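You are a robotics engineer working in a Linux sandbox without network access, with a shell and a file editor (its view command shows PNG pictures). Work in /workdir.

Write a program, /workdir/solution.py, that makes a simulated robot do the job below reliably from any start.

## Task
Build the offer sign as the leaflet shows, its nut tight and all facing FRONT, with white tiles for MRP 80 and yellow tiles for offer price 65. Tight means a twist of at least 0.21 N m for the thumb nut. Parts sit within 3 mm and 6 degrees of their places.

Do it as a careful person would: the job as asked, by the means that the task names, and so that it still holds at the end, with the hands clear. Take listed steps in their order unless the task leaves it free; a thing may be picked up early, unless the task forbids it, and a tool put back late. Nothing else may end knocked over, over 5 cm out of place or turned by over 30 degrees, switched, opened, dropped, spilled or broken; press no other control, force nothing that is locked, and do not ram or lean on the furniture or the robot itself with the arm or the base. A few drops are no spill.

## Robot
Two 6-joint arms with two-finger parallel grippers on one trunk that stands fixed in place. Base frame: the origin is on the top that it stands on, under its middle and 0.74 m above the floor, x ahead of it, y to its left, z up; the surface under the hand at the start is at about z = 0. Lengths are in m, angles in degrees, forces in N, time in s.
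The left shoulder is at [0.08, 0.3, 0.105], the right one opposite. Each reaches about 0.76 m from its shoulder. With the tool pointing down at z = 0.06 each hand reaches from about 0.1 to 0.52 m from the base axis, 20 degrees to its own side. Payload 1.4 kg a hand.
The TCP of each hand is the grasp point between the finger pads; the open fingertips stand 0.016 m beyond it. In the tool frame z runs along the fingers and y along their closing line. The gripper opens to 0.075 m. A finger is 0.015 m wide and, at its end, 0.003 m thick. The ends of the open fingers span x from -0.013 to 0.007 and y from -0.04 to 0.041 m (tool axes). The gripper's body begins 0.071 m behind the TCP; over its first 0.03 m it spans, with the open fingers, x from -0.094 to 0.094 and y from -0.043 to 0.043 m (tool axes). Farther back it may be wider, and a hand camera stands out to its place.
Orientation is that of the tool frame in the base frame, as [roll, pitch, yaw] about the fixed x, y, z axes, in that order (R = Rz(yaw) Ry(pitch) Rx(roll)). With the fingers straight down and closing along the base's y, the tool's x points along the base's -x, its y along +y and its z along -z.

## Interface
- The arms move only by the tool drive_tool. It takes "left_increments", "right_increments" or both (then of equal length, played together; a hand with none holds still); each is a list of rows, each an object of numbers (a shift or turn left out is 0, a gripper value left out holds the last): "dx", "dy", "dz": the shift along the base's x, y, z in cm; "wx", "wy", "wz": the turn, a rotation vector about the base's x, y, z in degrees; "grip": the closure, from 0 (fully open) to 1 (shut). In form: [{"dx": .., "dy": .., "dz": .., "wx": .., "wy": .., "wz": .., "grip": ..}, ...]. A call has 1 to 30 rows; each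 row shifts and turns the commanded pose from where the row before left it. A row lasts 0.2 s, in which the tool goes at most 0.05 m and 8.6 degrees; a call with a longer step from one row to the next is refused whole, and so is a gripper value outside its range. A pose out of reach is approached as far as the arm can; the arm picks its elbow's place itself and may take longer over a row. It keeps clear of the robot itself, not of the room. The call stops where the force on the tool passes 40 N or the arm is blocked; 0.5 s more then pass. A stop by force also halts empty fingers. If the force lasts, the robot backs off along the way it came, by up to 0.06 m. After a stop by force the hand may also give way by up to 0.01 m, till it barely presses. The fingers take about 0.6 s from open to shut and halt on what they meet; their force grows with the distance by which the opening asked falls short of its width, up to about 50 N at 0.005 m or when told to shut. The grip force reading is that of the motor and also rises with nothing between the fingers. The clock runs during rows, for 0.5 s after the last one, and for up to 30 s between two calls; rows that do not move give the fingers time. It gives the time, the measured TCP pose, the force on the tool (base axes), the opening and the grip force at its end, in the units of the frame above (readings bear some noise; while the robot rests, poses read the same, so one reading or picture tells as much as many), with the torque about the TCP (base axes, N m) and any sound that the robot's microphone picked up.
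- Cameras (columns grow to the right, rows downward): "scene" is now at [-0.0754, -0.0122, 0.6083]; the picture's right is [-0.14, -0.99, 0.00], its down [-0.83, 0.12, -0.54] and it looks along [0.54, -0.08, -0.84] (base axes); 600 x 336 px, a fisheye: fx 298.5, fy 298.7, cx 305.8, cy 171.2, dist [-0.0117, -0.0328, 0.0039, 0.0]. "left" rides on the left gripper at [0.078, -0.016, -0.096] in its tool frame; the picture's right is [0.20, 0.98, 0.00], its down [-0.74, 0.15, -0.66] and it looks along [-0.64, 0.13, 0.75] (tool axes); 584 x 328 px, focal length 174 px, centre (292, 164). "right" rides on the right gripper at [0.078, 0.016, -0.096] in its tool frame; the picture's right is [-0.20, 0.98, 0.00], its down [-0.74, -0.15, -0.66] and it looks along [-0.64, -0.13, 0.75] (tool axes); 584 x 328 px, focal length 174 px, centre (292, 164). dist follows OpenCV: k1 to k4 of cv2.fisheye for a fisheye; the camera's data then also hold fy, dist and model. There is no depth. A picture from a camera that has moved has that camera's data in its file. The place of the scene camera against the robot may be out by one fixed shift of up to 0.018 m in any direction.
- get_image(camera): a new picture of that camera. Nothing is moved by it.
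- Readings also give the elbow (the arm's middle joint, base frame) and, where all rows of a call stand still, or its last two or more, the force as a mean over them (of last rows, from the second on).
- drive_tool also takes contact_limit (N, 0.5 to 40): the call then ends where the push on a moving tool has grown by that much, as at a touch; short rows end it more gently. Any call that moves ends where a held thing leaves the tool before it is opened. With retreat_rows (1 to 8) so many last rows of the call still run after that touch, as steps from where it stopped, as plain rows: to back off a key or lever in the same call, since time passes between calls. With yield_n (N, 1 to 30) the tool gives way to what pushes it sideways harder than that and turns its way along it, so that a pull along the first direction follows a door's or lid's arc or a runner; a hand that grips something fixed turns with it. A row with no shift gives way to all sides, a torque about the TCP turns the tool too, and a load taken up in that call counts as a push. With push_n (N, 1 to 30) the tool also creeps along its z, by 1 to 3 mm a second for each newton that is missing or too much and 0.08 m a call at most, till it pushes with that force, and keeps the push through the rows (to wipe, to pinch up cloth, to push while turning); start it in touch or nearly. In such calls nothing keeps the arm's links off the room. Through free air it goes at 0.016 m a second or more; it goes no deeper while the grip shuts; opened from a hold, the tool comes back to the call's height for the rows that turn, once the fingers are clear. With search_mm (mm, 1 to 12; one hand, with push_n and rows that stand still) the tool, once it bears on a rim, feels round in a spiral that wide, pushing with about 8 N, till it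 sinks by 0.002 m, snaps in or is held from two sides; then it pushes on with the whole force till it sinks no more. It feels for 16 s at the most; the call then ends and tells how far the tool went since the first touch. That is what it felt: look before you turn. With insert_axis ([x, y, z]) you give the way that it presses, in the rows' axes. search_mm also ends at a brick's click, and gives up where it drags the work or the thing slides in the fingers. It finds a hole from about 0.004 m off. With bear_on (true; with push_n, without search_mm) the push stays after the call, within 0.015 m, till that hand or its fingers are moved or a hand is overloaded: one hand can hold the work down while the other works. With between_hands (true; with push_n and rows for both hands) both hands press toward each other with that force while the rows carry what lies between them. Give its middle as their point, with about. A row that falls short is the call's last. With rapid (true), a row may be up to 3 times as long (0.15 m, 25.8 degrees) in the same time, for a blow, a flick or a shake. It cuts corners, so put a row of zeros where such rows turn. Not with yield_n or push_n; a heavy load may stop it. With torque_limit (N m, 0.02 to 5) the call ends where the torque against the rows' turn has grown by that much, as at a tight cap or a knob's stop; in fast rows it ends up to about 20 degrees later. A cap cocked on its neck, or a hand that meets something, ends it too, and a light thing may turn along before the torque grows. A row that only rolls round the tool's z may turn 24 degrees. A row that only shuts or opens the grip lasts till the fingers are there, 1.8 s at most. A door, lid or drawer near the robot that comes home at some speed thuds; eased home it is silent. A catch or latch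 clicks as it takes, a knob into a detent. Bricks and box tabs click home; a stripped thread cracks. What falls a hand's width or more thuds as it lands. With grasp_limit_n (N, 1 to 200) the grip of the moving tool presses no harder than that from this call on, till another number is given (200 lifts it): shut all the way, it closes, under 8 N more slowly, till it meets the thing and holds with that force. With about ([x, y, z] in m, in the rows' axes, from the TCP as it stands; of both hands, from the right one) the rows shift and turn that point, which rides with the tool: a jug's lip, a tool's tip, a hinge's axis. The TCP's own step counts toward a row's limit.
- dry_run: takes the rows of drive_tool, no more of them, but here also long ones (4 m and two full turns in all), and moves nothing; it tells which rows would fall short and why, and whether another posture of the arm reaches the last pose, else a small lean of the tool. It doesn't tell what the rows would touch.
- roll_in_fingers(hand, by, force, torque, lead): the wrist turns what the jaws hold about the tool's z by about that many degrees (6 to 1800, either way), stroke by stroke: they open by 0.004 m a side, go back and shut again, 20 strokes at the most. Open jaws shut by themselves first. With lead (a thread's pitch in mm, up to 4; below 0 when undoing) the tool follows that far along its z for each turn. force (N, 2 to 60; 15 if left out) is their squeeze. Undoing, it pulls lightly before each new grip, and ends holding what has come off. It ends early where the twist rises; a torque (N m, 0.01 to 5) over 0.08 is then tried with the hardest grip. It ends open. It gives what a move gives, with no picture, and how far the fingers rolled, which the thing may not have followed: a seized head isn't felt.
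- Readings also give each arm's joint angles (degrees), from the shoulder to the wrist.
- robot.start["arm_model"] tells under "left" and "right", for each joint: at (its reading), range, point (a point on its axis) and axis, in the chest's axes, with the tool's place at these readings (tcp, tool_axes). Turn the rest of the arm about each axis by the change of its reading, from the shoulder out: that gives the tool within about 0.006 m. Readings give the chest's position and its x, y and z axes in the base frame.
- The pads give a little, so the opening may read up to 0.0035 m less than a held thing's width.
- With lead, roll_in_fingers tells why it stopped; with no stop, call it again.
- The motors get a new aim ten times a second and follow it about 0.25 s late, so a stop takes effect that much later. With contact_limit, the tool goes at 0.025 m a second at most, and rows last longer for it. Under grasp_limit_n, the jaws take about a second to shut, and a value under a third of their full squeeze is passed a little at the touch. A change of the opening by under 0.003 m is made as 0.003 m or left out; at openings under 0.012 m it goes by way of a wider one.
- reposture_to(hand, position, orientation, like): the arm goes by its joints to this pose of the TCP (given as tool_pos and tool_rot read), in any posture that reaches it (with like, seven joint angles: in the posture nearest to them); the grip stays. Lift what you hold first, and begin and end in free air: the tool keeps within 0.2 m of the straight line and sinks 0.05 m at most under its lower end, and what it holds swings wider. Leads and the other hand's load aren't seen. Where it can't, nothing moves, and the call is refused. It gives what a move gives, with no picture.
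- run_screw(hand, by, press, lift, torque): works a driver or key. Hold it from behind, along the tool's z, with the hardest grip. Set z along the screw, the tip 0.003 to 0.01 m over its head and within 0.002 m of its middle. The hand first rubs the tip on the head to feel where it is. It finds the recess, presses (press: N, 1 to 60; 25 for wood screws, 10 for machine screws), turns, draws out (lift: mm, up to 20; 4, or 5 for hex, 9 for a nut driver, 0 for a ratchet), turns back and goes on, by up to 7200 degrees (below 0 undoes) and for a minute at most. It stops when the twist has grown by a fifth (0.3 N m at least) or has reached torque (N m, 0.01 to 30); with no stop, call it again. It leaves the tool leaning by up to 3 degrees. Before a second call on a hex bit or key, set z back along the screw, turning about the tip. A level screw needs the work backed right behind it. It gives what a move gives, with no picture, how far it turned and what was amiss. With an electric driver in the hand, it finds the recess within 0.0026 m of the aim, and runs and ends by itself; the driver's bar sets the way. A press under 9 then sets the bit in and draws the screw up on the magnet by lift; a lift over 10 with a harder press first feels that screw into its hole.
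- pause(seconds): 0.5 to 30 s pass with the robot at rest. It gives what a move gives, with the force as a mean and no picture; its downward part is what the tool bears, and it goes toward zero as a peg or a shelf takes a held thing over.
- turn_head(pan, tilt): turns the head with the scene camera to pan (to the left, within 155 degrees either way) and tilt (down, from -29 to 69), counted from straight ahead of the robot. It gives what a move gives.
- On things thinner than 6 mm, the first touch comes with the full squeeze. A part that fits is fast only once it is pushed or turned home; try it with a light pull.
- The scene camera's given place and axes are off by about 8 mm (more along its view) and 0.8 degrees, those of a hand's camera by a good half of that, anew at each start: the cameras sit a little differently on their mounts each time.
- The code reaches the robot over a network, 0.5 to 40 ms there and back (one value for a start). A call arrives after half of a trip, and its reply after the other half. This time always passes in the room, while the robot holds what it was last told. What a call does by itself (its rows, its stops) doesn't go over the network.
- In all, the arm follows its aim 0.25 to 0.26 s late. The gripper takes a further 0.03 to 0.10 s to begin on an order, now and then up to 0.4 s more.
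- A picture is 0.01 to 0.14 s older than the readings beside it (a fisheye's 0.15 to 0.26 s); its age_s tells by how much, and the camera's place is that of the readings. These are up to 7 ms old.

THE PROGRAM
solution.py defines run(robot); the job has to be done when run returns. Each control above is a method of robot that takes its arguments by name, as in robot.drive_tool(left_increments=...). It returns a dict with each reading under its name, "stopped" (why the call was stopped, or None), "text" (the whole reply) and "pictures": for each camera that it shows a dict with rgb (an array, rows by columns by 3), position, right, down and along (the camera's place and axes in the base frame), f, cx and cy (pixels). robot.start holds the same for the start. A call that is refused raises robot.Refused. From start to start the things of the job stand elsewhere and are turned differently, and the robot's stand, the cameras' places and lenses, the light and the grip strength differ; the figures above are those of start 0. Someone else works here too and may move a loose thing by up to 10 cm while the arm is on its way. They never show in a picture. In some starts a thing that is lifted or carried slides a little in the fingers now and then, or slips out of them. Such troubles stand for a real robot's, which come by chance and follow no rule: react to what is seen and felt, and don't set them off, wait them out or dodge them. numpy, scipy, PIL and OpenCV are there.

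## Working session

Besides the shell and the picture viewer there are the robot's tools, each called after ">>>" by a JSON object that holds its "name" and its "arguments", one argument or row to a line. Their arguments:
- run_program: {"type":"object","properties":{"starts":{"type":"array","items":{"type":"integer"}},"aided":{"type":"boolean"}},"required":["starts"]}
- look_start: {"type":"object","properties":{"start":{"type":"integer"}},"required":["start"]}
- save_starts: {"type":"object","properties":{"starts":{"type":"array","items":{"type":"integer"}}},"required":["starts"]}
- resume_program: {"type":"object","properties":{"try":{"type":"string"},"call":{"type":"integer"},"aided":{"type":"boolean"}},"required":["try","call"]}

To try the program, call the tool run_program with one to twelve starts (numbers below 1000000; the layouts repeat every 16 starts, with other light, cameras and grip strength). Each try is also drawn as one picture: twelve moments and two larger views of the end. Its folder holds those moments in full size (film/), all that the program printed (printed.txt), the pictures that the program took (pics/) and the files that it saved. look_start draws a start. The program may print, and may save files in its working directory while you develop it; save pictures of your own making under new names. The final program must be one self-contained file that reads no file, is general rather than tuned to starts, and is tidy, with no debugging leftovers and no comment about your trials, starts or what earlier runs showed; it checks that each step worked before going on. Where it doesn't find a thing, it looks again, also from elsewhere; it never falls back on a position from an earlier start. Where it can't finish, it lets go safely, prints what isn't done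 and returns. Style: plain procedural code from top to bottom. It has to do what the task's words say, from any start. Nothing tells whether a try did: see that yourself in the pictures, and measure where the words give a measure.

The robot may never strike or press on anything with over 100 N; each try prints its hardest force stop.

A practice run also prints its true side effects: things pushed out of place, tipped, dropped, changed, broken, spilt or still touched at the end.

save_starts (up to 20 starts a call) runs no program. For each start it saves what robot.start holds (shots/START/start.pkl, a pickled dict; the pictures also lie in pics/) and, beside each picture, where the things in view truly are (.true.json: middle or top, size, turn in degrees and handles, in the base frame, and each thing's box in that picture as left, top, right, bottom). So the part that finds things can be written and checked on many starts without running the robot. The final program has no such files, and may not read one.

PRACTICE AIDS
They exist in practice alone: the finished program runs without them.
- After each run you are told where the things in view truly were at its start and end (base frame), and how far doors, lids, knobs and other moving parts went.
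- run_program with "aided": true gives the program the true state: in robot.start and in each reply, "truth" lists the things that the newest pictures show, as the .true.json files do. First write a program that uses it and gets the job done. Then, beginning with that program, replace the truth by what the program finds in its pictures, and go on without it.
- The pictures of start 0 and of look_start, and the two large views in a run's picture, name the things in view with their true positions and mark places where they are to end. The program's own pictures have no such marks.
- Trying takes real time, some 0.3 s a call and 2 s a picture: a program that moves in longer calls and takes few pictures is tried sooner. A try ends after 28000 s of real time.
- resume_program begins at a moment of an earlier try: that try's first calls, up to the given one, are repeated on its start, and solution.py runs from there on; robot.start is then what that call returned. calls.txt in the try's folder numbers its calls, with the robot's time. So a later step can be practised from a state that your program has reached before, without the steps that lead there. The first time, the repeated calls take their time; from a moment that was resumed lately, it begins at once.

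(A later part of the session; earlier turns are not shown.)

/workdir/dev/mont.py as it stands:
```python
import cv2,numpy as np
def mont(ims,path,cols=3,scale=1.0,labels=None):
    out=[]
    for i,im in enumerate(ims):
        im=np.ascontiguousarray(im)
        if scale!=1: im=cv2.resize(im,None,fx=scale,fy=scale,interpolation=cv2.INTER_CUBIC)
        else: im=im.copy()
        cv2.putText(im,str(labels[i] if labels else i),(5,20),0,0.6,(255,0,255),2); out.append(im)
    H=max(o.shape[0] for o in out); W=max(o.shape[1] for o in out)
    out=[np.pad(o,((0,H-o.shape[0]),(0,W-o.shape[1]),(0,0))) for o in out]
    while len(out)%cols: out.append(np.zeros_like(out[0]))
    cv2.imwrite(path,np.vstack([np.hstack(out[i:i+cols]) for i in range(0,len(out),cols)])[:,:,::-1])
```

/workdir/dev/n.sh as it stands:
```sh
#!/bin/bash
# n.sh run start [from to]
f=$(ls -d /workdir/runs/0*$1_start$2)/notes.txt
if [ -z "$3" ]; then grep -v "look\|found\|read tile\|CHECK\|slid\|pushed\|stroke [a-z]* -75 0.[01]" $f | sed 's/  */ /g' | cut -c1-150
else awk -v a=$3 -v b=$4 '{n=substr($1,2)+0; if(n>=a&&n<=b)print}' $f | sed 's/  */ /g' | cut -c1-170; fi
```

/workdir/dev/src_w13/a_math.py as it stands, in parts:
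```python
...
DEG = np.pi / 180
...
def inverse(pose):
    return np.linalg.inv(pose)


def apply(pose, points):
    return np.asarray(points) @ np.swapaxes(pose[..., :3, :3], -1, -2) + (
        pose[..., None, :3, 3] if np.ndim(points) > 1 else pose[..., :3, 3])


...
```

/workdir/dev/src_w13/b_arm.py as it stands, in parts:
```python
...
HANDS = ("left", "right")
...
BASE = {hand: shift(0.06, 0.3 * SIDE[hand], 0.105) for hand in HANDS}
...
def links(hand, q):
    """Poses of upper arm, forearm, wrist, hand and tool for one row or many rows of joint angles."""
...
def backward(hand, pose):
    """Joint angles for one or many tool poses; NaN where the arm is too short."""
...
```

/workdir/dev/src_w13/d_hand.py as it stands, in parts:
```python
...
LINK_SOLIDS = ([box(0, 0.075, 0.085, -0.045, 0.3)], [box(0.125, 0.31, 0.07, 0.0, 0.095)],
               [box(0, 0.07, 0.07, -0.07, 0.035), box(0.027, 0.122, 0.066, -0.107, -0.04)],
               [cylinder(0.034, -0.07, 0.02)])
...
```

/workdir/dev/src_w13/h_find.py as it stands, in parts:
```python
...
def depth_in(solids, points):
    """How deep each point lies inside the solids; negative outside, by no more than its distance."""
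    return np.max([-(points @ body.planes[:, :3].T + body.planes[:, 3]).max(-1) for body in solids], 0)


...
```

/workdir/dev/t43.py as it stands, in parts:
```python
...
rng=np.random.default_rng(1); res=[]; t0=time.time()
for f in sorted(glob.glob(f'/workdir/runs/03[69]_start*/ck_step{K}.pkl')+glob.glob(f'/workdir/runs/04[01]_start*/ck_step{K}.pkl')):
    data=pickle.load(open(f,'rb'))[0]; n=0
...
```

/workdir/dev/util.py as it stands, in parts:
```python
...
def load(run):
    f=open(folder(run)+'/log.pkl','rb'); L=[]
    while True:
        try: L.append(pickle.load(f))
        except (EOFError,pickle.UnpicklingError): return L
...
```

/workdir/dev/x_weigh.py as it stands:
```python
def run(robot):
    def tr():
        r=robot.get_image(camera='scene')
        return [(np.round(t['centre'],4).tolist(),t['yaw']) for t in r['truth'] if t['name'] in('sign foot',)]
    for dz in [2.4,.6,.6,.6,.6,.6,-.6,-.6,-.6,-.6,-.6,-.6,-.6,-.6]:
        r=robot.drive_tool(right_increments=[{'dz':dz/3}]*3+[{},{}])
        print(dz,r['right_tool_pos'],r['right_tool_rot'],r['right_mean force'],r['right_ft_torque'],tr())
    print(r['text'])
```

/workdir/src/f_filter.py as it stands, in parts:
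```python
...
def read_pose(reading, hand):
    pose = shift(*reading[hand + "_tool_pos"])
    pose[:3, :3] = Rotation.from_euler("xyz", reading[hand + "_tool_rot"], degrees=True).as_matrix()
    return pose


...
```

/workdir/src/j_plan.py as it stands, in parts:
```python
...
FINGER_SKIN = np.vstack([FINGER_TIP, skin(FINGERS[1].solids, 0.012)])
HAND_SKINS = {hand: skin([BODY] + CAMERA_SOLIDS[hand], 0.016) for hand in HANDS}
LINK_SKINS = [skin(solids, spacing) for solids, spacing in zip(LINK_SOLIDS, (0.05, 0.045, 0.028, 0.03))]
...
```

>>> {"name": "run_program", "arguments": {
  "starts": [128,129,130,131,132,133,134,136,139,141],
  "aided": true
}}

```text
start 128: the program ran to its end; ended at 916 s after 508 calls; force stops 0; side effects: none; picture: runs/042_start128/film.png
truly, at the start (base frame, m): sign foot middle [0.274, -0.118, 0.068], turned -17.0 degrees; sign column middle [0.416, 0.25, 0.035], turned -88.0 degrees; price rail middle [0.453, -0.142, 0.017], turned 114.0 degrees; zero tile middle [0.29, -0.29, 0.037], turned -90.0 degrees; eight tile middle [0.29, -0.39, 0.037], turned -90.0 degrees; five tile middle [0.36, -0.29, 0.037], turned -90.0 degrees; six tile middle [0.36, -0.34, 0.037], turned -90.0 degrees; header board middle [0.385, 0.125, 0.071], turned 0.0 degrees; thumb nut middle [0.319, 0.044, 0.008], turned 93.0 degrees; rose soap carton middle [0.421, 0.36, 0.043], turned -93.0 degrees; moth ball carton middle [0.343, 0.36, 0.037], turned -89.0 degrees; seven tile middle [0.36, -0.39, 0.037], turned -90.0 degrees; three tile middle [0.29, -0.34, 0.037], turned -90.0 degrees; flush block carton middle [0.499, 0.36, 0.035], turned -88.0 degrees; air freshener carton middle [0.265, 0.36, 0.039], turned -86.0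 degrees; rose soap carton middle [0.421, 0.455, 0.043], turned -88.0 degrees
truly, at the end (base frame, m): sign foot middle [0.162, -0.093, 0.068], turned -82.0 degrees; sign column middle [0.162, -0.094, 0.051], turned -164.0 degrees; price rail middle [0.162, -0.094, 0.103], turned -82.0 degrees; zero tile middle [0.29, -0.29, 0.037], turned -90.0 degrees; eight tile middle [0.29, -0.39, 0.037], turned -90.0 degrees; five tile middle [0.36, -0.29, 0.037], turned -90.0 degrees; six tile middle [0.36, -0.34, 0.037], turned -90.0 degrees; header board middle [0.385, 0.125, 0.071], turned 0.0 degrees; thumb nut middle [0.162, -0.093, 0.128], turned -107.0 degrees; moth ball carton middle [0.343, 0.455, 0.037], turned -93.0 degrees; air freshener carton middle [0.265, 0.455, 0.039], turned -89.0 degrees; rose soap carton middle [0.421, 0.455, 0.043], turned -88.0 degrees; moth ball carton middle [0.343, 0.36, 0.037], turned -89.0 degrees; seven tile middle [0.36, -0.39, 0.037], turned -90.0 degrees; air freshener carton middle [0.265, 0.36, 0.039], turned -86.0 degrees; rose soap carton middle [0.421, 0.36, 0.043], turned -93.0 degrees
Setback: the foot slipped out
Setback: something has been moved
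The nut is tight: the wrist reads 0.58 N m.
The sign is built.

start 129: the program ran to its end; ended at 834 s after 454 calls; force stops 0; side effects: none; picture: runs/042_start129/film.png
truly, at the start (base frame, m): sign foot middle [0.305, -0.068, 0.068], turned -108.0 degrees; sign column middle [0.139, 0.004, 0.035], turned -60.0 degrees; price rail middle [0.415, -0.065, 0.017], turned -89.0 degrees; zero tile middle [0.24, -0.24, 0.037], turned -90.0 degrees; eight tile middle [0.24, -0.34, 0.037], turned -90.0 degrees; five tile middle [0.31, -0.24, 0.037], turned -90.0 degrees; six tile middle [0.31, -0.29, 0.037], turned -90.0 degrees; header board middle [0.335, 0.175, 0.071], turned 0.0 degrees; thumb nut middle [0.187, 0.066, 0.008], turned 92.0 degrees; seven tile middle [0.31, -0.34, 0.037], turned -90.0 degrees; rose soap carton middle [0.371, 0.41, 0.043], turned -93.0 degrees; flush block carton middle [0.449, 0.41, 0.035], turned -88.0 degrees; three tile middle [0.24, -0.29, 0.037], turned -90.0 degrees; moth ball carton middle [0.293, 0.41, 0.037], turned -89.0 degrees; rose soap carton middle [0.371, 0.505, 0.043], turned -88.0 degrees; flush block carton middle [0.449, 0.505, 0.035], turned -92.0 degrees
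truly, at the end (base frame, m): sign foot middle [0.238, -0.068, 0.068], turned -100.0 degrees; sign column middle [0.238, -0.068, 0.051], turned -70.0 degrees; price rail middle [0.238, -0.067, 0.103], turned -100.0 degrees; zero tile middle [0.24, -0.24, 0.037], turned -90.0 degrees; eight tile middle [0.24, -0.34, 0.037], turned -90.0 degrees; five tile middle [0.31, -0.24, 0.037], turned -90.0 degrees; six tile middle [0.31, -0.29, 0.037], turned -90.0 degrees; header board middle [0.335, 0.175, 0.071], turned 0.0 degrees; thumb nut middle [0.238, -0.068, 0.128], turned 68.0 degrees; rose soap carton middle [0.371, 0.505, 0.043], turned -88.0 degrees; rose soap carton middle [0.371, 0.41, 0.043], turned -93.0 degrees; moth ball carton middle [0.293, 0.505, 0.037], turned -93.0 degrees; moth ball carton middle [0.293, 0.41, 0.037], turned -89.0 degrees; flush block carton middle [0.449, 0.505, 0.035], turned -92.0 degrees; seven tile middle [0.31, -0.34, 0.037], turned -90.0 degrees; flush block carton middle [0.449, 0.41, 0.035], turned -88.0 degrees
Setback: the left arm finds no clear way
Setback: the nut doesn't show where it was
The nut is tight: the wrist reads 0.55 N m.
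The sign is built.

start 130: the program ran to its end; ended at 764 s after 464 calls; force stops 1, the hardest at 40 N; side effects: none; picture: runs/042_start130/film.png
truly, at the start (base frame, m): sign foot middle [0.148, -0.109, 0.068], turned 173.0 degrees; sign column middle [0.248, 0.017, 0.035], turned 75.0 degrees; price rail middle [0.432, -0.182, 0.017], turned -60.0 degrees; zero tile middle [0.24, -0.24, 0.037], turned -90.0 degrees; eight tile middle [0.24, -0.34, 0.037], turned -90.0 degrees; five tile middle [0.31, -0.24, 0.037], turned -90.0 degrees; six tile middle [0.31, -0.29, 0.037], turned -90.0 degrees; header board middle [0.335, 0.175, 0.071], turned 0.0 degrees; thumb nut middle [0.225, 0.076, 0.008], turned -129.0 degrees; seven tile middle [0.31, -0.34, 0.037], turned -90.0 degrees; rose soap carton middle [0.371, 0.41, 0.043], turned -93.0 degrees; flush block carton middle [0.449, 0.41, 0.035], turned -88.0 degrees; moth ball carton middle [0.293, 0.41, 0.037], turned -89.0 degrees; three tile middle [0.24, -0.29, 0.037], turned -90.0 degrees; rose soap carton middle [0.371, 0.505, 0.043], turned -88.0 degrees; air freshener carton middle [0.215, 0.41, 0.039], turned -86.0 degrees
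truly, at the end (base frame, m): sign foot middle [0.181, -0.104, 0.068], turned -122.0 degrees; sign column middle [0.181, -0.103, 0.051], turned 82.0 degrees; price rail middle [0.182, -0.104, 0.103], turned -72.0 degrees; zero tile middle [0.24, -0.24, 0.037], turned -90.0 degrees; eight tile middle [0.24, -0.34, 0.037], turned -90.0 degrees; five tile middle [0.31, -0.24, 0.037], turned -90.0 degrees; six tile middle [0.31, -0.29, 0.037], turned -90.0 degrees; header board middle [0.335, 0.175, 0.071], turned 0.0 degrees; thumb nut middle [0.127, -0.212, 0.008], turned -139.0 degrees; rose soap carton middle [0.371, 0.505, 0.043], turned -88.0 degrees; rose soap carton middle [0.371, 0.41, 0.043], turned -93.0 degrees; moth ball carton middle [0.293, 0.505, 0.037], turned -93.0 degrees; moth ball carton middle [0.293, 0.41, 0.037], turned -89.0 degrees; seven tile middle [0.31, -0.34, 0.037], turned -90.0 degrees; air freshener carton middle [0.215, 0.505, 0.039], turned -89.0 degrees; air freshener carton middle [0.215, 0.41, 0.039], turned -86.0 degrees
Setback: the right arm stopped: out of reach
Setback: the right arm stopped: out of reach
Setback: the right arm stopped: out of reach
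Setback: the right arm stopped: out of reach
Setback: the right arm stopped: out of reach
Setback: the right arm stopped: out of reach
Setback: the right arm stopped: out of reach
Setback: the right arm stopped: out of reach
Not done: nut, white 8, white 0, yellow 6, yellow 5, header

start 131: the program ran to its end; ended at 736 s after 426 calls; force stops 0; side effects: none; picture: runs/042_start131/film.png
truly, at the start (base frame, m): sign foot middle [0.165, -0.127, 0.068], turned -155.0 degrees; sign column middle [0.211, 0.199, 0.035], turned -171.0 degrees; price rail middle [0.363, -0.17, 0.017], turned -60.0 degrees; zero tile middle [0.19, -0.29, 0.037], turned -90.0 degrees; five tile middle [0.26, -0.29, 0.037], turned -90.0 degrees; six tile middle [0.26, -0.34, 0.037], turned -90.0 degrees; header board middle [0.285, 0.125, 0.071], turned 0.0 degrees; thumb nut middle [0.204, 0.059, 0.008], turned 94.0 degrees; flush block carton middle [0.399, 0.36, 0.035], turned -88.0 degrees; rose soap carton middle [0.321, 0.36, 0.043], turned -93.0 degrees; flush block carton middle [0.399, 0.455, 0.035], turned -92.0 degrees; moth ball carton middle [0.243, 0.36, 0.037], turned -89.0 degrees; seven tile middle [0.26, -0.39, 0.037], turned -90.0 degrees; rose soap carton middle [0.321, 0.455, 0.043], turned -88.0 degrees; leaflet middle [0.569, -0.156, 0.133], turned -89.0 degrees; three tile middle [0.19, -0.34, 0.037], turned -90.0 degrees
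truly, at the end (base frame, m): sign foot middle [0.139, -0.095, 0.068], turned -123.0 degrees; sign column middle [0.139, -0.096, 0.051], turned 112.0 degrees; price rail middle [0.139, -0.094, 0.103], turned -123.0 degrees; zero tile middle [0.19, -0.29, 0.037], turned -90.0 degrees; eight tile middle [0.19, -0.39, 0.037], turned -90.0 degrees; five tile middle [0.26, -0.29, 0.037], turned -90.0 degrees; six tile middle [0.26, -0.34, 0.037], turned -90.0 degrees; header board middle [0.285, 0.125, 0.071], turned 0.0 degrees; thumb nut middle [0.139, -0.095, 0.128], turned -8.0 degrees; rose soap carton middle [0.321, 0.455, 0.043], turned -88.0 degrees; flush block carton middle [0.399, 0.455, 0.035], turned -92.0 degrees; rose soap carton middle [0.321, 0.36, 0.043], turned -93.0 degrees; moth ball carton middle [0.243, 0.455, 0.037], turned -93.0 degrees; seven tile middle [0.26, -0.39, 0.037], turned -90.0 degrees; flush block carton middle [0.399, 0.36, 0.035], turned -88.0 degrees; moth ball carton middle [0.243, 0.36, 0.037], turned -89.0 degrees
The nut is tight: the wrist reads 0.54 N m.
The sign is built.

start 132: the program ran to its end; ended at 1043 s after 615 calls; force stops 0; side effects: none; picture: runs/042_start132/film.png
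truly, at the start (base frame, m): sign foot middle [0.25, -0.135, 0.068], turned 134.0 degrees; sign column middle [0.51, 0.203, 0.035], turned -158.0 degrees; price rail middle [0.474, -0.071, 0.017], turned 72.0 degrees; zero tile middle [0.29, -0.29, 0.037], turned -90.0 degrees; eight tile middle [0.29, -0.39, 0.037], turned -90.0 degrees; five tile middle [0.36, -0.29, 0.037], turned -90.0 degrees; six tile middle [0.36, -0.34, 0.037], turned -90.0 degrees; header board middle [0.385, 0.125, 0.071], turned 0.0 degrees; thumb nut middle [0.323, 0.01, 0.008], turned 81.0 degrees; rose soap carton middle [0.421, 0.36, 0.043], turned -93.0 degrees; moth ball carton middle [0.343, 0.36, 0.037], turned -89.0 degrees; seven tile middle [0.36, -0.39, 0.037], turned -90.0 degrees; three tile middle [0.29, -0.34, 0.037], turned -90.0 degrees; flush block carton middle [0.499, 0.36, 0.035], turned -88.0 degrees; air freshener carton middle [0.265, 0.36, 0.039], turned -86.0 degrees; rose soap carton middle [0.421, 0.455, 0.043], turned -88.0 degrees
truly, at the end (base frame, m): sign foot middle [0.202, -0.097, 0.068], turned -91.0 degrees; sign column middle [0.203, -0.097, 0.051], turned 157.0 degrees; price rail middle [0.202, -0.097, 0.103], turned -91.0 degrees; zero tile middle [0.29, -0.29, 0.037], turned -90.0 degrees; eight tile middle [0.29, -0.39, 0.037], turned -90.0 degrees; five tile middle [0.36, -0.29, 0.037], turned -90.0 degrees; six tile middle [0.36, -0.34, 0.037], turned -90.0 degrees; header board middle [0.385, 0.125, 0.071], turned 0.0 degrees; thumb nut middle [0.202, -0.097, 0.128], turned -19.0 degrees; moth ball carton middle [0.343, 0.455, 0.037], turned -93.0 degrees; rose soap carton middle [0.421, 0.455, 0.043], turned -88.0 degrees; air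 freshener carton middle [0.265, 0.455, 0.039], turned -89.0 degrees; seven tile middle [0.36, -0.39, 0.037], turned -90.0 degrees; moth ball carton middle [0.343, 0.36, 0.037], turned -89.0 degrees; rose soap carton middle [0.421, 0.36, 0.043], turned -93.0 degrees; air freshener carton middle [0.265, 0.36, 0.039], turned -86.0 degrees
The nut is tight: the wrist reads 0.58 N m.
The sign is built.

start 133: the program ran to its end; ended at 1095 s after 641 calls; force stops 0; side effects: none; picture: runs/042_start133/film.png
truly, at the start (base frame, m): sign foot middle [0.349, -0.065, 0.068], turned 176.0 degrees; sign column middle [0.349, 0.051, 0.035], turned 30.0 degrees; price rail middle [0.142, -0.099, 0.017], turned 107.0 degrees; zero tile middle [0.24, -0.19, 0.037], turned -90.0 degrees; eight tile middle [0.24, -0.29, 0.037], turned -90.0 degrees; five tile middle [0.31, -0.19, 0.037], turned -90.0 degrees; six tile middle [0.31, -0.24, 0.037], turned -90.0 degrees; header board middle [0.335, 0.222, 0.071], turned 0.0 degrees; thumb nut middle [0.244, 0.073, 0.008], turned 46.0 degrees; seven tile middle [0.31, -0.29, 0.037], turned -90.0 degrees; three tile middle [0.24, -0.24, 0.037], turned -90.0 degrees; rose soap carton middle [0.371, 0.46, 0.043], turned -93.0 degrees; flush block carton middle [0.449, 0.46, 0.035], turned -88.0 degrees; moth ball carton middle [0.293, 0.46, 0.037], turned -89.0 degrees; air freshener carton middle [0.215, 0.46, 0.039], turned -86.0 degrees; rose soap carton middle [0.371, 0.555, 0.043], turned -88.0 degrees
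truly, at the end (base frame, m): sign foot middle [0.151, -0.067, 0.068], turned -127.0 degrees; sign column middle [0.15, -0.067, 0.051], turned -105.0 degrees; price rail middle [0.152, -0.066, 0.103], turned -127.0 degrees; zero tile middle [0.24, -0.19, 0.037], turned -90.0 degrees; eight tile middle [0.24, -0.29, 0.037], turned -90.0 degrees; five tile middle [0.31, -0.19, 0.037], turned -90.0 degrees; six tile middle [0.31, -0.24, 0.037], turned -90.0 degrees; header board middle [0.335, 0.222, 0.071], turned 0.0 degrees; thumb nut middle [0.151, -0.067, 0.128], turned -42.0 degrees; rose soap carton middle [0.371, 0.46, 0.043], turned -93.0 degrees; moth ball carton middle [0.293, 0.46, 0.037], turned -89.0 degrees; rose soap carton middle [0.371, 0.555, 0.043], turned -88.0 degrees; moth ball carton middle [0.293, 0.555, 0.037], turned -93.0 degrees; flush block carton middle [0.449, 0.46, 0.035], turned -88.0 degrees; air freshener carton middle [0.215, 0.46, 0.039], turned -86.0 degrees; oats carton middle [0.345, -0.575, 0.02], turned -87.0 degrees
truly, parts that move: brown carton left top flap turns from 90 (shut) to 0 (open) degrees: 0 at the start, 0 to 0 on the way, 0 at the end
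Setback: the column slipped out
The nut is tight: the wrist reads 0.57 N m.
The sign is built.

start 134: the program ran to its end; ended at 1045 s after 591 calls; force stops 0; side effects: none; picture: runs/042_start134/film.png
truly, at the start (base frame, m): sign foot middle [0.286, 0.032, 0.068], turned -171.0 degrees; sign column middle [0.382, 0.36, 0.035], turned 127.0 degrees; price rail middle [0.283, -0.069, 0.017], turned -180.0 degrees; zero tile middle [0.19, -0.14, 0.037], turned -90.0 degrees; eight tile middle [0.19, -0.24, 0.037], turned -90.0 degrees; five tile middle [0.26, -0.14, 0.037], turned -90.0 degrees; six tile middle [0.26, -0.19, 0.037], turned -90.0 degrees; header board middle [0.285, 0.278, 0.071], turned 0.0 degrees; thumb nut middle [0.232, 0.19, 0.008], turned -90.0 degrees; seven tile middle [0.26, -0.24, 0.037], turned -90.0 degrees; flush block carton middle [0.399, 0.51, 0.035], turned -88.0 degrees; rose soap carton middle [0.321, 0.51, 0.043], turned -93.0 degrees; three tile middle [0.19, -0.19, 0.037], turned -90.0 degrees; oats carton middle [0.295, -0.525, 0.02], turned -87.0 degrees; moth ball carton middle [0.243, 0.51, 0.037], turned -89.0 degrees; salt carton middle [0.195, -0.525, 0.018], turned -94.0 degrees
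truly, at the end (base frame, m): sign foot middle [0.165, 0.042, 0.068], turned -56.0 degrees; sign column middle [0.165, 0.041, 0.051], turned 71.0 degrees; price rail middle [0.165, 0.042, 0.103], turned -56.0 degrees; zero tile middle [0.19, -0.14, 0.037], turned -90.0 degrees; eight tile middle [0.19, -0.24, 0.037], turned -90.0 degrees; five tile middle [0.26, -0.14, 0.037], turned -90.0 degrees; six tile middle [0.26, -0.19, 0.037], turned -90.0 degrees; header board middle [0.285, 0.278, 0.071], turned 0.0 degrees; thumb nut middle [0.165, 0.042, 0.128], turned -167.0 degrees; rose soap carton middle [0.321, 0.51, 0.043], turned -93.0 degrees; flush block carton middle [0.399, 0.51, 0.035], turned -88.0 degrees; moth ball carton middle [0.243, 0.51, 0.037], turned -89.0 degrees; oats carton middle [0.295, -0.525, 0.02], turned -87.0 degrees; rose soap carton middle [0.321, 0.605, 0.043], turned -88.0 degrees; flush block carton middle [0.399, 0.605, 0.035], turned -92.0 degrees; salt carton middle [0.195, -0.525, 0.018], turned -94.0 degrees
truly, parts that move: brown carton left top flap turns from 90 (shut) to 0 (open) degrees: 0 at the start, 0 to 0 on the way, 0 at the end; brown carton left wall turns from 90 (shut) to 0 (open) degrees: 2 at the start, 2 to 2 on the way, 2 at the end
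The nut is tight: the wrist reads 0.56 N m.
The sign is built.

start 136: the program ran to its end; ended at 839 s after 475 calls; force stops 0; side effects: none; picture: runs/042_start136/film.png
truly, at the start (base frame, m): sign foot middle [0.283, 0.006, 0.068], turned 3.0 degrees; sign column middle [0.216, 0.131, 0.035], turned -20.0 degrees; price rail middle [0.465, -0.017, 0.017], turned 83.0 degrees; zero tile middle [0.29, -0.19, 0.037], turned -90.0 degrees; eight tile middle [0.29, -0.29, 0.037], turned -90.0 degrees; five tile middle [0.36, -0.19, 0.037], turned -90.0 degrees; six tile middle [0.36, -0.24, 0.037], turned -90.0 degrees; header board middle [0.385, 0.222, 0.071], turned 0.0 degrees; thumb nut middle [0.365, 0.159, 0.008], turned 111.0 degrees; seven tile middle [0.36, -0.29, 0.037], turned -90.0 degrees; three tile middle [0.29, -0.24, 0.037], turned -90.0 degrees; rose soap carton middle [0.421, 0.46, 0.043], turned -93.0 degrees; moth ball carton middle [0.343, 0.46, 0.037], turned -89.0 degrees; flush block carton middle [0.499, 0.46, 0.035], turned -88.0 degrees; rose soap carton middle [0.421, 0.555, 0.043], turned -88.0 degrees; moth ball carton middle [0.343, 0.555, 0.037], turned -93.0 degrees
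truly, at the end (base frame, m): sign foot middle [0.21, -0.055, 0.068], turned -33.0 degrees; sign column middle [0.211, -0.055, 0.051], turned -135.0 degrees; price rail middle [0.211, -0.055, 0.103], turned -33.0 degrees; zero tile middle [0.29, -0.19, 0.037], turned -90.0 degrees; eight tile middle [0.29, -0.29, 0.037], turned -90.0 degrees; five tile middle [0.36, -0.19, 0.037], turned -90.0 degrees; six tile middle [0.36, -0.24, 0.037], turned -90.0 degrees; header board middle [0.385, 0.222, 0.071], turned 0.0 degrees; thumb nut middle [0.21, -0.055, 0.128], turned -60.0 degrees; moth ball carton middle [0.343, 0.46, 0.037], turned -89.0 degrees; rose soap carton middle [0.421, 0.46, 0.043], turned -93.0 degrees; air freshener carton middle [0.265, 0.46, 0.039], turned -86.0 degrees; moth ball carton middle [0.343, 0.555, 0.037], turned -93.0 degrees; rose soap carton middle [0.421, 0.555, 0.043], turned -88.0 degrees; air freshener carton middle [0.265, 0.555, 0.039], turned -89.0 degrees; flush block carton middle [0.499, 0.46, 0.035], turned -88.0 degrees
truly, parts that move: brown carton left wall turns from 90 (shut) to 0 (open) degrees: 2 at the start, 2 to 2 on the way, 2 at the end; brown carton left top flap turns from 90 (shut) to 0 (open) degrees: 0 at the start, 0 to 0 on the way, 0 at the end
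Setback: something has been moved
The nut is tight: the wrist reads 0.55 N m.
The sign is built.

start 139: the program ran to its end; ended at 811 s after 487 calls; force stops 0; side effects: none; picture: runs/042_start139/film.png
truly, at the start (base frame, m): sign foot middle [0.32, -0.145, 0.068], turned 82.0 degrees; sign column middle [0.181, -0.178, 0.035], turned -78.0 degrees; price rail middle [0.441, -0.243, 0.017], turned 99.0 degrees; zero tile middle [0.29, -0.34, 0.037], turned -90.0 degrees; eight tile middle [0.29, -0.44, 0.037], turned -90.0 degrees; five tile middle [0.36, -0.34, 0.037], turned -90.0 degrees; six tile middle [0.36, -0.39, 0.037], turned -90.0 degrees; header board middle [0.385, 0.075, 0.071], turned 0.0 degrees; thumb nut middle [0.244, -0.018, 0.008], turned 56.0 degrees; rose soap carton middle [0.421, 0.31, 0.043], turned -93.0 degrees; moth ball carton middle [0.343, 0.31, 0.037], turned -89.0 degrees; flush block carton middle [0.499, 0.31, 0.035], turned -88.0 degrees; rose soap carton middle [0.421, 0.405, 0.043], turned -88.0 degrees; moth ball carton middle [0.343, 0.405, 0.037], turned -93.0 degrees; air freshener carton middle [0.265, 0.31, 0.039], turned -86.0 degrees; three tile middle [0.29, -0.39, 0.037], turned -90.0 degrees
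truly, at the end (base frame, m): sign foot middle [0.275, -0.127, 0.068], turned 80.0 degrees; sign column middle [0.275, -0.127, 0.051], turned 3.0 degrees; price rail middle [0.274, -0.127, 0.103], turned 80.0 degrees; zero tile middle [0.29, -0.34, 0.037], turned -90.0 degrees; eight tile middle [0.29, -0.44, 0.037], turned -90.0 degrees; five tile middle [0.36, -0.34, 0.037], turned -90.0 degrees; six tile middle [0.36, -0.39, 0.037], turned -90.0 degrees; header board middle [0.385, 0.075, 0.071], turned 0.0 degrees; thumb nut middle [0.275, -0.127, 0.128], turned 17.0 degrees; moth ball carton middle [0.343, 0.405, 0.037], turned -93.0 degrees; rose soap carton middle [0.421, 0.405, 0.043], turned -88.0 degrees; air freshener carton middle [0.265, 0.405, 0.039], turned -89.0 degrees; seven tile middle [0.36, -0.44, 0.037], turned -90.0 degrees; three tile middle [0.29, -0.39, 0.037], turned -90.0 degrees; moth ball carton middle [0.343, 0.31, 0.037], turned -89.0 degrees; rose soap carton middle [0.421, 0.31, 0.043], turned -93.0 degrees
Setback: something has been moved
The nut is tight: the wrist reads 0.54 N m.
The sign is built.

start 141: the program ran to its end; ended at 974 s after 549 calls; force stops 0; side effects: none; picture: runs/042_start141/film.png
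truly, at the start (base frame, m): sign foot middle [0.21, 0.008, 0.068], turned -59.0 degrees; sign column middle [0.455, 0.366, 0.035], turned -69.0 degrees; price rail middle [0.485, -0.129, 0.017], turned -92.0 degrees; zero tile middle [0.29, -0.14, 0.037], turned -90.0 degrees; eight tile middle [0.29, -0.24, 0.037], turned -90.0 degrees; five tile middle [0.36, -0.14, 0.037], turned -90.0 degrees; six tile middle [0.36, -0.19, 0.037], turned -90.0 degrees; header board middle [0.385, 0.275, 0.071], turned 0.0 degrees; thumb nut middle [0.399, 0.13, 0.008], turned 32.0 degrees; seven tile middle [0.36, -0.24, 0.037], turned -90.0 degrees; three tile middle [0.29, -0.19, 0.037], turned -90.0 degrees; rose soap carton middle [0.421, 0.51, 0.043], turned -93.0 degrees; moth ball carton middle [0.343, 0.51, 0.037], turned -89.0 degrees; oats carton middle [0.395, -0.525, 0.02], turned -87.0 degrees; flush block carton middle [0.499, 0.51, 0.035], turned -88.0 degrees; air freshener carton middle [0.265, 0.51, 0.039], turned -86.0 degrees
truly, at the end (base frame, m): sign foot middle [0.18, 0.036, 0.068], turned -63.0 degrees; sign column middle [0.18, 0.036, 0.051], turned -131.0 degrees; price rail middle [0.181, 0.036, 0.103], turned -63.0 degrees; zero tile middle [0.29, -0.14, 0.037], turned -90.0 degrees; eight tile middle [0.29, -0.24, 0.037], turned -90.0 degrees; five tile middle [0.36, -0.14, 0.037], turned -90.0 degrees; six tile middle [0.36, -0.19, 0.037], turned -90.0 degrees; header board middle [0.385, 0.275, 0.071], turned 0.0 degrees; thumb nut middle [0.18, 0.036, 0.128], turned -66.0 degrees; moth ball carton middle [0.343, 0.51, 0.037], turned -89.0 degrees; rose soap carton middle [0.421, 0.51, 0.043], turned -93.0 degrees; air freshener carton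 middle [0.265, 0.51, 0.039], turned -86.0 degrees; moth ball carton middle [0.343, 0.605, 0.037], turned -93.0 degrees; rose soap carton middle [0.421, 0.605, 0.043], turned -88.0 degrees; salt carton middle [0.295, -0.525, 0.018], turned -94.0 degrees; air freshener carton middle [0.265, 0.605, 0.039], turned -89.0 degrees
truly, parts that move: brown carton left wall turns from 90 (shut) to 0 (open) degrees: 2 at the start, 2 to 2 on the way, 2 at the end; brown carton left top flap turns from 90 (shut) to 0 (open) degrees: 0 at the start, 0 to 0 on the way, 0 at the end; brown carton left bottom flap turns from 90 (shut) to 0 (open) degrees: 0 at the start, 0 to 0 on the way, 0 at the end
Setback: the rail has turned with the nut
The nut is tight: the wrist reads 0.53 N m.
The sign is built.
```

```bash
cd /workdir/dev && for k in 128 129 130 131 132 133 134 136 139 141; do echo "== $k: $(./n.sh 42 $k | sed -n '/HEM/,$p' | grep "HEM\|PICK nut\|swung\|SETBACK" | awk '{ if($3=="PICK") printf "%s pick %s %s; ",$1,$5,$6; else if($3=="swung") printf "%s swung; ",$1; else if($3=="HEM") printf "HEM%s; ",$4; else printf "%s SETBACK; ",$1}')"; done; ./n.sh 42 130 | sed -n '/HEM/,$p' | tail -42
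```

```text
== 128: HEM1; #201 pick left 1; #293 pick left 0.428; #319 pick right 0.508; 
== 129: HEM1; #137 pick left 1; #229 pick left 0.962; #230 SETBACK; #231 pick right 0.847; #257 pick left 0.934; #265 SETBACK; #269 pick right 0.507; 
== 130: HEM0; #295 pick right 0.625; #393 swung; #393 pick right 0.656; #398 SETBACK; #401 pick right 0.683; #407 SETBACK; #410 pick right 0.696; #416 SETBACK; #420 pick right 0.696; #426 SETBACK; #429 pick right 0.699; #435 SETBACK; #438 pick right 0.702; #444 SETBACK; #447 pick right 0.705; #453 SETBACK; #456 pick right 0.703; #462 SETBACK; 
== 131: HEM1; #116 pick left 1; #224 swung; #224 pick right 1; #280 swung; 
== 132: HEM0; #301 pick right 0.728; #389 swung; #389 pick right 0.551; #414 pick right 0.961; #470 swung; 
== 133: HEM1; #341 pick left 1; #416 pick right 0.968; #438 pick right 1; 
== 134: HEM0; #267 pick left 1; #363 swung; #363 pick right 0.959; #389 pick right 1; #447 swung; 
== 136: 
== 139: HEM1; #143 pick left 1; #170 SETBACK; #277 pick right 0.593; #302 pick right 0.781; 
== 141: HEM1; #166 pick left 1; #249 pick left 0.661; #276 pick right 1; #468 SETBACK; #512 swung; 
#360 426s dip right [-1. -0.2 -4.4 0.1 -1.6 0.3] F=[-0.9 0.8 1.1] T=[-0.09, 0.02, 0.01] w=28.0
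#362 429s lower right -13.4 [ 1.6 -0.1 -16.2 -0. -0.8 0.1] F=[2.9 4.9 2.6] T=[-0.05, 0.06, 0.09] w=28.0
#363 430s lower right -25.2 [ 0.6 -0.2 -23.9 0. 0.6 -0. ] F=[0.3 2.4 3. ] T=[-0.1, -0.01, 0.07] w=28.0
#364 431s lower right -48.9 [ 0.8 0.5 -49.6 0. 0.2 -0.2] F=[-0.8 0.7 3.9] T=[0.0, -0.09, 0.04] w=28.0
#370 437s placed rail [ 0.3 0.4 0.2 -0.3 -0. -0.2] err [15.3 3. 0.2 0.1]
#370 437s trip left 40 40 254
#372 438s trip right 16.8 40 257
#375 461s SLIDE right [-60. 0. 22.5 0. 0. 180. ] [ 196.3 -102.1 86.1 -0.1 0.3 -71.9]
#376 462s trip right 40 31.9 235
#393 480s swung rail [-0.2 0.5 86. -0. -0.1 49.5] err [14.7 2.4 -0.1 -0.2]
#393 481s PICK nut right 0.656 [ 0. 0. 19.5 13.7 9.2 -111.9]
#394 482s trip right 17.7 14 309
#398 486s SETBACK the right arm stopped: out of reach 
#398 486s trip right 15.9 40 157
#401 493s PICK nut right 0.683 [ 0. 0. 19.5 13.7 9.2 -111.9]
#402 494s trip right 40 14 238
#407 499s SETBACK the right arm stopped: out of reach 
#407 499s trip right 17.2 40 157
#410 507s PICK nut right 0.696 [ 0. 0. 19.5 13.7 9.2 -111.9]
#411 508s trip right 40 13.9 236
#416 512s SETBACK the right arm stopped: out of reach 
#416 512s trip right 17.2 40 158
#420 519s PICK nut right 0.696 [ 0. 0. 19.5 13.7 9.2 -111.9]
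#421 520s trip right 40 13.9 233
#426 525s SETBACK the right arm stopped: out of reach 
#426 525s trip right 16.8 40 158
#429 530s PICK nut right 0.699 [ 0. 0. 19.5 13.7 9.2 -111.9]
#430 531s trip right 40 13.9 237
#435 535s SETBACK the right arm stopped: out of reach 
#435 535s trip right 17.6 40 157
#438 540s PICK nut right 0.702 [ 0. 0. 19.5 13.7 9.2 -111.9]
#439 541s trip right 40 13.9 235
#444 546s SETBACK the right arm stopped: out of reach 
#444 546s trip right 16.4 40 158
#447 552s PICK nut right 0.705 [ 0. 0. 19.5 13.7 9.2 -111.9]
#448 553s trip right 40 13.9 238
#453 560s SETBACK the right arm stopped: out of reach 
#453 560s trip right 18.5 40 159
#456 568s PICK nut right 0.703 [ 0. 0. 19.5 13.7 9.2 -111.9]
#457 569s trip right 40 13.9 237
#462 574s SETBACK the right arm stopped: out of reach 
#462 574s trip right 17.7 40 159
```

View /workdir/runs/042_start130/film.png

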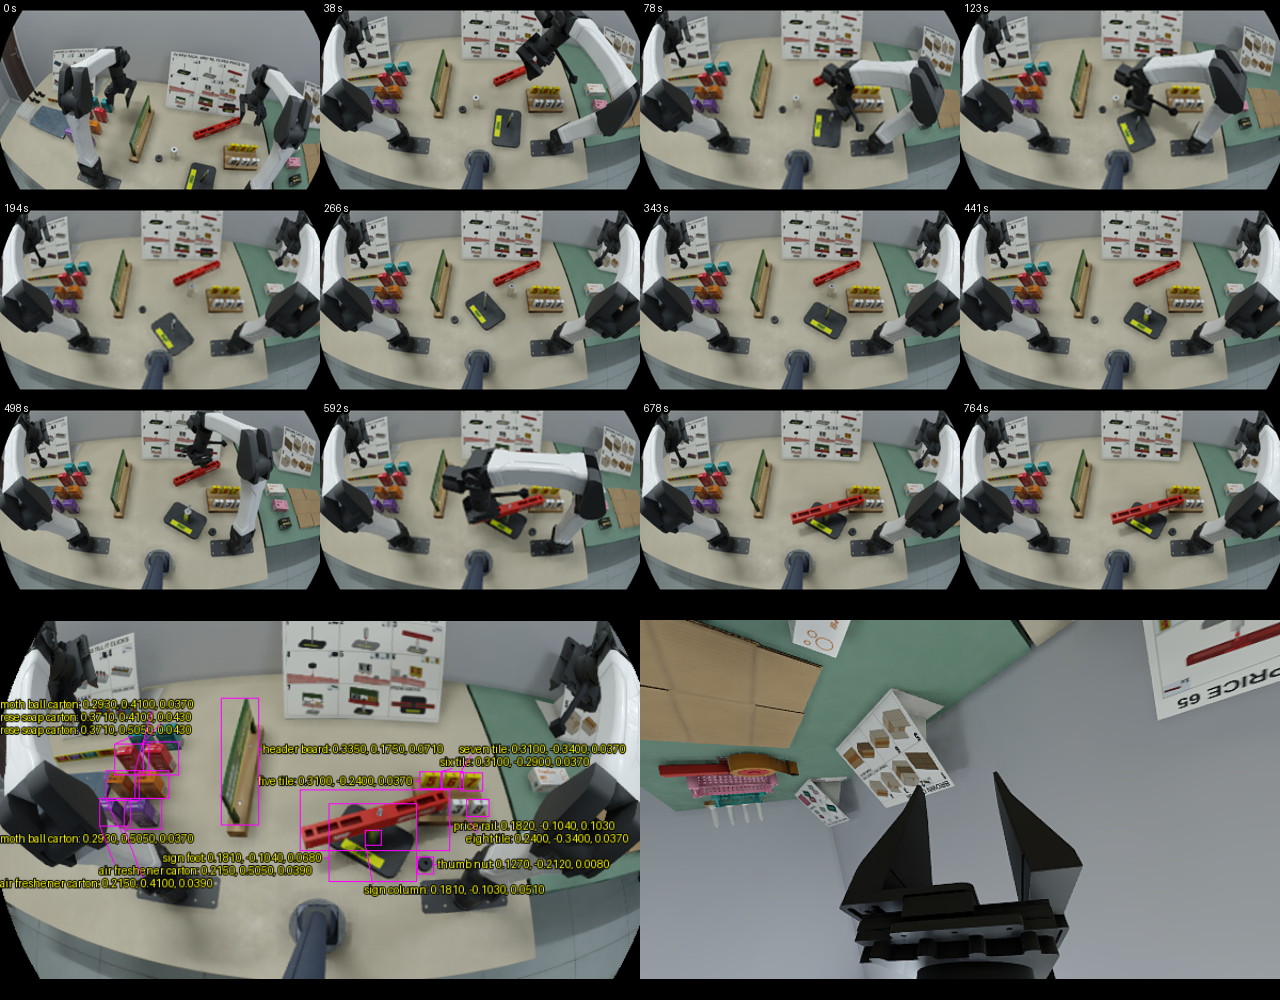

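```bash
cd /workdir/dev && python - <<'EOF'
from util import *
L=load('42/130')
for x in L:
    r=x['reply']
    if r.get('stopped') or (x['n'] in (398,407)):
        print(x['n'],x['name'],r.get('stopped'),r['text'][:420].replace('\n',' | '))
        print('   q',(backward('right',read_pose(r,'right'))/DEG).round(1),r['right_tool_pos'],r['right_wrist_force'])
EOF
./n.sh 42 130 | grep -v "trip" | sed -n 1,200p | grep -n "HEM" -B3 -A8; ./n.sh 42 129 228 272 | grep -v "look scene"; ./n.sh 42 141 440 520 | grep -v "look\|trip"
```

```text
398 drive_tool None time_s: 604.2 | left_tool_pos: [0.3378, 0.4598, 0.3085] | left_tool_rot: [-179.8, 45.9, -149.6] | left_wrist_force: [0.3, 0.5, -1.8] | left_ft_torque: [-0.1, 0.05, 0.0] | left_width: 0.0546 | left_gripper_force: 0.0 | left_joint angles: [-29.8, -10.7, 0.0, 80.0, 64.9, 90.3, 0.4] | left_elbow: [0.035, 0.285, 0.3639] | right_tool_pos: [0.1455, -0.2262, 0.0734] | right_tool_rot: [174.1, -16.8, -47.9] | right_wrist_force: [-5.9, 6.3, 22.2] | ri
   q [ 76.  -19.7 137.9  76.3  10.4 -53.9] [0.1455, -0.2262, 0.0734] [-5.9, 6.3, 22.2]
407 drive_tool None time_s: 626.2 | left_tool_pos: [0.3377, 0.4603, 0.31] | left_tool_rot: [-179.9, 46.2, -149.6] | left_wrist_force: [0.3, 0.5, 0.2] | left_ft_torque: [-0.08, 0.03, 0.02] | left_width: 0.0546 | left_gripper_force: 0.1 | left_joint angles: [-29.9, -10.8, 0.0, 79.8, 64.8, 90.3, 0.4] | left_elbow: [0.034, 0.2849, 0.3638] | right_tool_pos: [0.1457, -0.2239, 0.0736] | right_tool_rot: [174.7, -16.3, -48.2] | right_wrist_force: [-0.6, 5.3, 22.0] | ri
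   q [ 76.  -19.9 137.7  75.9  10.3 -53.8] [0.1457, -0.2239, 0.0736] [-0.6, 5.3, 22.0]
417 reposture_to stopped (right hand): the force on the tool passed its limit at 40 N (the readings are from after the stop) (hand on the robot's body); the commanded pose is now the measured one time_s: 649.2 | left_tool_pos: [0.3379, 0.4603, 0.311] | left_tool_rot: [-179.8, 46.4, -149.5] | left_wrist_force: [0.1, -0.1, 0.6] | left_ft_torque: [-0.05, 0.01, 0.01] | left_width: 0.0546 | left_gripper_force: 0.1 | left_joint angles: [-29.9, -10.9, 0.0, 79.7, 64.8, 90.2, 0.4] | left_elbow: [0.034, 0.2849, 0.3638] | right_tool_pos: [0.1448, -0.2262, 0.0771] | right_tool_rot: [174.2, -17.0, -48.4] | right_wrist_force: [-0.5, 2.0, 4.5] | r
   q [ 76.3 -19.8 137.2  77.3  10.5 -53.1] [0.1448, -0.2262, 0.0771] [-0.5, 2.0, 4.5]
31-#283 321s lower right -101 [ -0.5 0.3 -99.8 0.2 0. 0.1] F=[-0.5 0.6 2.7] T=[-0.1, 0.1, -0.02] w=23.4
32-#284 322s lower right -123 [ -0.9 -0.9 -119.4 -0. 0.2 0.1] F=[-0.5 -0.6 5.8] T=[-0.25, 0.03, 0.05] w=23.4
33-#290 327s placed column [-0.1 -0.2 0.4 0.1 -0.2 0. ] err [14.8 1.8 0.4 0. ]
34:#295 351s HEM 0 [119.5 13. 0. 0. -0. 0. ]
35-#295 351s PICK nut right 0.625 [ 0. 0. 19.5 -0. -0. -135. ]
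36-#310 366s lifted right F=[-1.5 -2.9 -3.6] T=[0.05, -0.01, 0.0] w=30.4
37-#319 377s set down nut err [15.4 2. -0. 0. ]
38-#322 382s PICK rail right 0.954 [ 0. 0. 22.5 11. -0. 179.7]
39-#335 394s lifted right F=[-2.4 -0.8 -4.6] T=[-0.06, -0.06, 0.02] w=28.0
40-#355 420s lined rail [-0.3 -0.6 -1.2 -0.1 -0.7 0.1] err [15.4 1.5 -0.2 0.4]
41-#359 424s lined rail [-0.1 -0.2 -1.1 -0.1 -0.7 0.4] err [15.6 2.2 -0.1 0.7]
42-#360 426s dip right [-1. -0.2 -4.4 0.1 -1.6 0.3] F=[-0.9 0.8 1.1] T=[-0.09, 0.02, 0.01] w=28.0
#229 393s PICK nut left 0.962 [ 0. 0. 19.5 22.9 29.8 -72.5]
#230 396s trip left 40 8.35 240
#230 408s trip left 40 8.35 240
#230 416s trip left 40 8.35 240
#230 426s SETBACK the left arm finds no clear way 
#231 476s PICK nut right 0.847 [ 0. 0. 19.5 31.9 24.5 -101.3]
#232 480s trip right 40 15.1 234
#236 485s look right foot:1.00 rail:0.91 stan:0.92 head:1.00 nut:1.00
#238 487s look right foot:0.99 rail:0.93 stan:0.96 head:0.97 nut:0.79
#244 490s lifted right F=[ 0.3 -0.3 -3.9] T=[0.07, -0.01, 0.03] w=30.1
#244 490s trip right 15.2 13.1 425
#247 495s look right foot:0.90 rail:0.61 stan:0.94 head:0.96 nut:1.00
#253 499s look right foot:0.91 rail:0.80 stan:0.97 head:0.93 nut:1.00
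#253 499s set down nut err [ 5.8 -1.7 -0. 0. ]
#253 499s trip right 12.2 40 359
#257 508s PICK nut left 0.934 [ 0. 0. 19.5 2.7 13.8 -22.4]
#258 508s trip left 40 18.9 241
#262 514s look left foot:1.00 rail:0.88 rack:0.87 stan:0.71 head:0.89 nut:0.00! t1:0.33! t2:0.56 t3:0.77 t4:0.00!
#264 517s look left foot:1.00 rail:0.88 rack:0.87 stan:0.71 head:0.89 nut:0.00! t1:0.33! t2:0.44! t3:0.74 t4:0.00!
#265 518s SETBACK the nut doesn't show where it was 
#265 518s trip left 17.3 40 250
#269 525s found nut 1 err [ 6.4 -2.5 -0. -0. ]
#269 529s PICK nut right 0.507 [ 0. 0. 19.5 0. 7. 0. ]
#270 530s trip right 40 10.6 232
#445 708s stroke left -75 0.11 F=[ 2.6 -5.3 2.4] T=[-0.19, -0.27, 0.11] w=30.7 4.99 0.855
#452 718s stroke left -25 0.4 F=[ 3.1 -6.1 3.7] T=[-0.08, 0.05, 0.4] w=31.0 5.83 0.952
#459 723s stroke left 32 0.54 F=[-5.8 7.7 -7.1] T=[0.03, -0.35, 0.54] w=30.5 5.01 1.81
#468 729s nut nut [ -0.1 -0. 119.8 0. 0. -0. ] [ 0.7 -0.2 85.7 0.1 -0. 7.5] err [ 6.2 1.8 -0.2 0. ]
#468 729s SETBACK the rail has turned with the nut 
#486 743s stroke left 75 0.08 F=[ 3.5 -2.7 3.1] T=[-0.49, 0.03, -0.08] w=30.2 6.94 2.92
#495 750s nut nut [ -0.2 0. 120. -0. 0. -0. ] [ 0.6 -0.4 85.7 0.1 -0. 8.1] err [ 6.5 2.3 0. -0. ]
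#495 750s SLIDE left [60. 0. 22.5 0. 0. 0. ] [186.5 37.4 85.8 0.1 -0. -62.9]
#512 761s swung rail [ 0.2 0.2 86.1 -0. -0.1 -0.2] err [ 5.8 1.8 0.1 -0. ]
```

```bash
cd /workdir/dev && cat > t45.py <<'EOF'
from util import *
def own(h,q,w,full=False):
    poses=np.array(links(h,q)); f=FINGER_SKIN+[0,w/2,0]; P=np.vstack([f,f*[1,-1,1],HAND_SKINS[h]])
    loc=apply(inverse(poses[0])@poses[4],P); d=-depth_in(LINK_SOLIDS[0],loc)
    if full: k=np.argsort(d)[:4]; return (d[k]*1e3).round(),(P[k]*1e3).round(),(loc[k]*1e3).round()
    return d.min(-1)
q=np.array([76,-19.8,137.9,76.3,10.4,-53.9])*DEG
print(*own('right',q,.055,True),sep='\n')
poses=np.array(links('right',q)); 
for k in (2,3):
    loc=apply(inverse(poses[0])@poses[k],LINK_SKINS[k]); d=-depth_in(LINK_SOLIDS[0],loc); print('link',k,d.min(),loc[d.argmin()])
f=FINGER_SKIN+[0,.0275,0]; P=np.vstack([f,f*[1,-1,1],HAND_SKINS['right']]); W=apply(inverse(BASE['right'])@poses[4],P); r=np.hypot(W[:,0],W[:,1]); k=np.argsort(r)[:5]; print((r[k]*1e3).round(),(W[k]*1e3).round(),(P[k]*1e3).round())
L=load('42/130'); x=[x for x in L if x['n']==398][0]; print(x['reply']['text'][900:])
rows=[]
for r in sorted(glob.glob('/workdir/runs/03[69]_start*')+glob.glob('/workdir/runs/04[012]_start*')):
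    r=r.split('/')[-1].replace('_start','/'); L=load(r)
    for h in HANDS:
        R=[x for x in L if h+'_tool_pos' in x['reply']]
        q=np.array([backward(h,read_pose(x['reply'],h)) for x in R]); d=own(h,q,.05); k=d.argmin()
        rows.append((round(d[k]*1e3),r,h[0],R[k]['n'],(q[k]/DEG).round().tolist(),R[k]['reply'][h+'_wrist_force']))
for x in sorted(rows)[:22]: print(*x)
EOF
python t45.py
```

```text
[2. 2. 4. 5.]
[[  8.  39. -24.]
 [ -0.  34. -13.]
 [  8.  43. -35.]
 [-10.  28.  -1.]]
[[ 39. -44. -17.]
 [ 40. -42. -31.]
 [ 42. -40.  -6.]
 [ 42. -41. -47.]]
link 2 0.0830094111479297 [ 0.12 -0.03  0.05]
link 3 0.06285872038988569 [ 0.1  -0.01  0.02]
[64. 67. 67. 69. 70.] [[40. 50. 41.]
 [33. 58. 38.]
 [45. 50. 30.]
 [38. 58. 29.]
 [49. 50. 19.]] [[  9.  56. -68.]
 [ -2.  56. -68.]
 [  9.  52. -57.]
 [ -2.  53. -58.]
 [  8.  48. -46.]]
 [0.0, 0.0, 1.0]]
head pan, tilt: [-0.1, 60.0]
-3 042/132 r 316 [42.0, -21.0, 146.0, 52.0, -6.0, -40.0] [0.5, -1.9, 8.3]
-1 042/130 r 316 [32.0, -22.0, 147.0, 60.0, -0.0, 37.0] [-1.3, -2.2, -0.6]
0 040/114 r 584 [62.0, -45.0, 127.0, 74.0, 3.0, 2.0] [0.9, -1.0, -1.0]
1 041/126 r 286 [46.0, -19.0, 143.0, 51.0, -6.0, -39.0] [0.3, -0.2, 4.0]
3 039/103 r 496 [-19.0, -27.0, 146.0, 68.0, -19.0, 74.0] [0.4, 1.1, 2.7]
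4 036/82 r 681 [40.0, -40.0, 124.0, 76.0, -12.0, -30.0] [-2.1, 2.0, -0.4]
4 036/83 r 184 [79.0, -8.0, 136.0, 54.0, -1.0, -32.0] [0.0, 3.3, -1.7]
4 041/103 r 678 [-18.0, -26.0, 146.0, 68.0, -19.0, 74.0] [-1.0, 1.3, -0.6]
4 041/151 r 556 [-19.0, -27.0, 146.0, 68.0, -19.0, 74.0] [0.7, 1.0, 2.8]
6 041/135 r 525 [-10.0, -29.0, 147.0, 66.0, -13.0, 82.0] [-1.8, -1.0, -0.8]
8 041/119 r 552 [0.0, -32.0, 143.0, 69.0, -34.0, -86.0] [-1.1, -0.1, 0.6]
9 039/1011 r 535 [35.0, -43.0, 119.0, 86.0, -10.0, -39.0] [-0.8, -3.6, -4.9]
9 039/99 r 542 [33.0, -38.0, 125.0, 79.0, -24.0, -51.0] [0.8, 0.1, 1.9]
9 040/115 r 582 [71.0, -42.0, 127.0, 70.0, 6.0, 16.0] [0.3, -0.1, -1.1]
9 042/131 l 80 [-41.0, -32.0, 143.0, 48.0, -18.0, -35.0] [-1.9, -1.8, 3.1]
10 041/127 r 72 [-5.0, -8.0, 133.0, 76.0, -11.0, 29.0] [0.6, -1.7, 1.4]
12 040/115 l 99 [-42.0, -33.0, 143.0, 49.0, -19.0, -37.0] [1.2, -4.2, 2.8]
12 040/118 r 556 [39.0, -25.0, 140.0, 48.0, -25.0, -44.0] [4.4, 1.4, 2.7]
13 041/167 r 614 [10.0, -34.0, 142.0, 66.0, -27.0, -76.0] [-0.6, 0.8, 3.1]
13 042/131 r 220 [64.0, -14.0, 121.0, 76.0, -1.0, -21.0] [-0.7, -0.2, -0.9]
14 036/75 r 55 [10.0, -10.0, 129.0, 63.0, -2.0, 6.0] [-0.6, 0.3, 0.0]
14 039/102 r 671 [39.0, -24.0, 139.0, 48.0, -25.0, -44.0] [1.6, 1.3, -0.6]
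```

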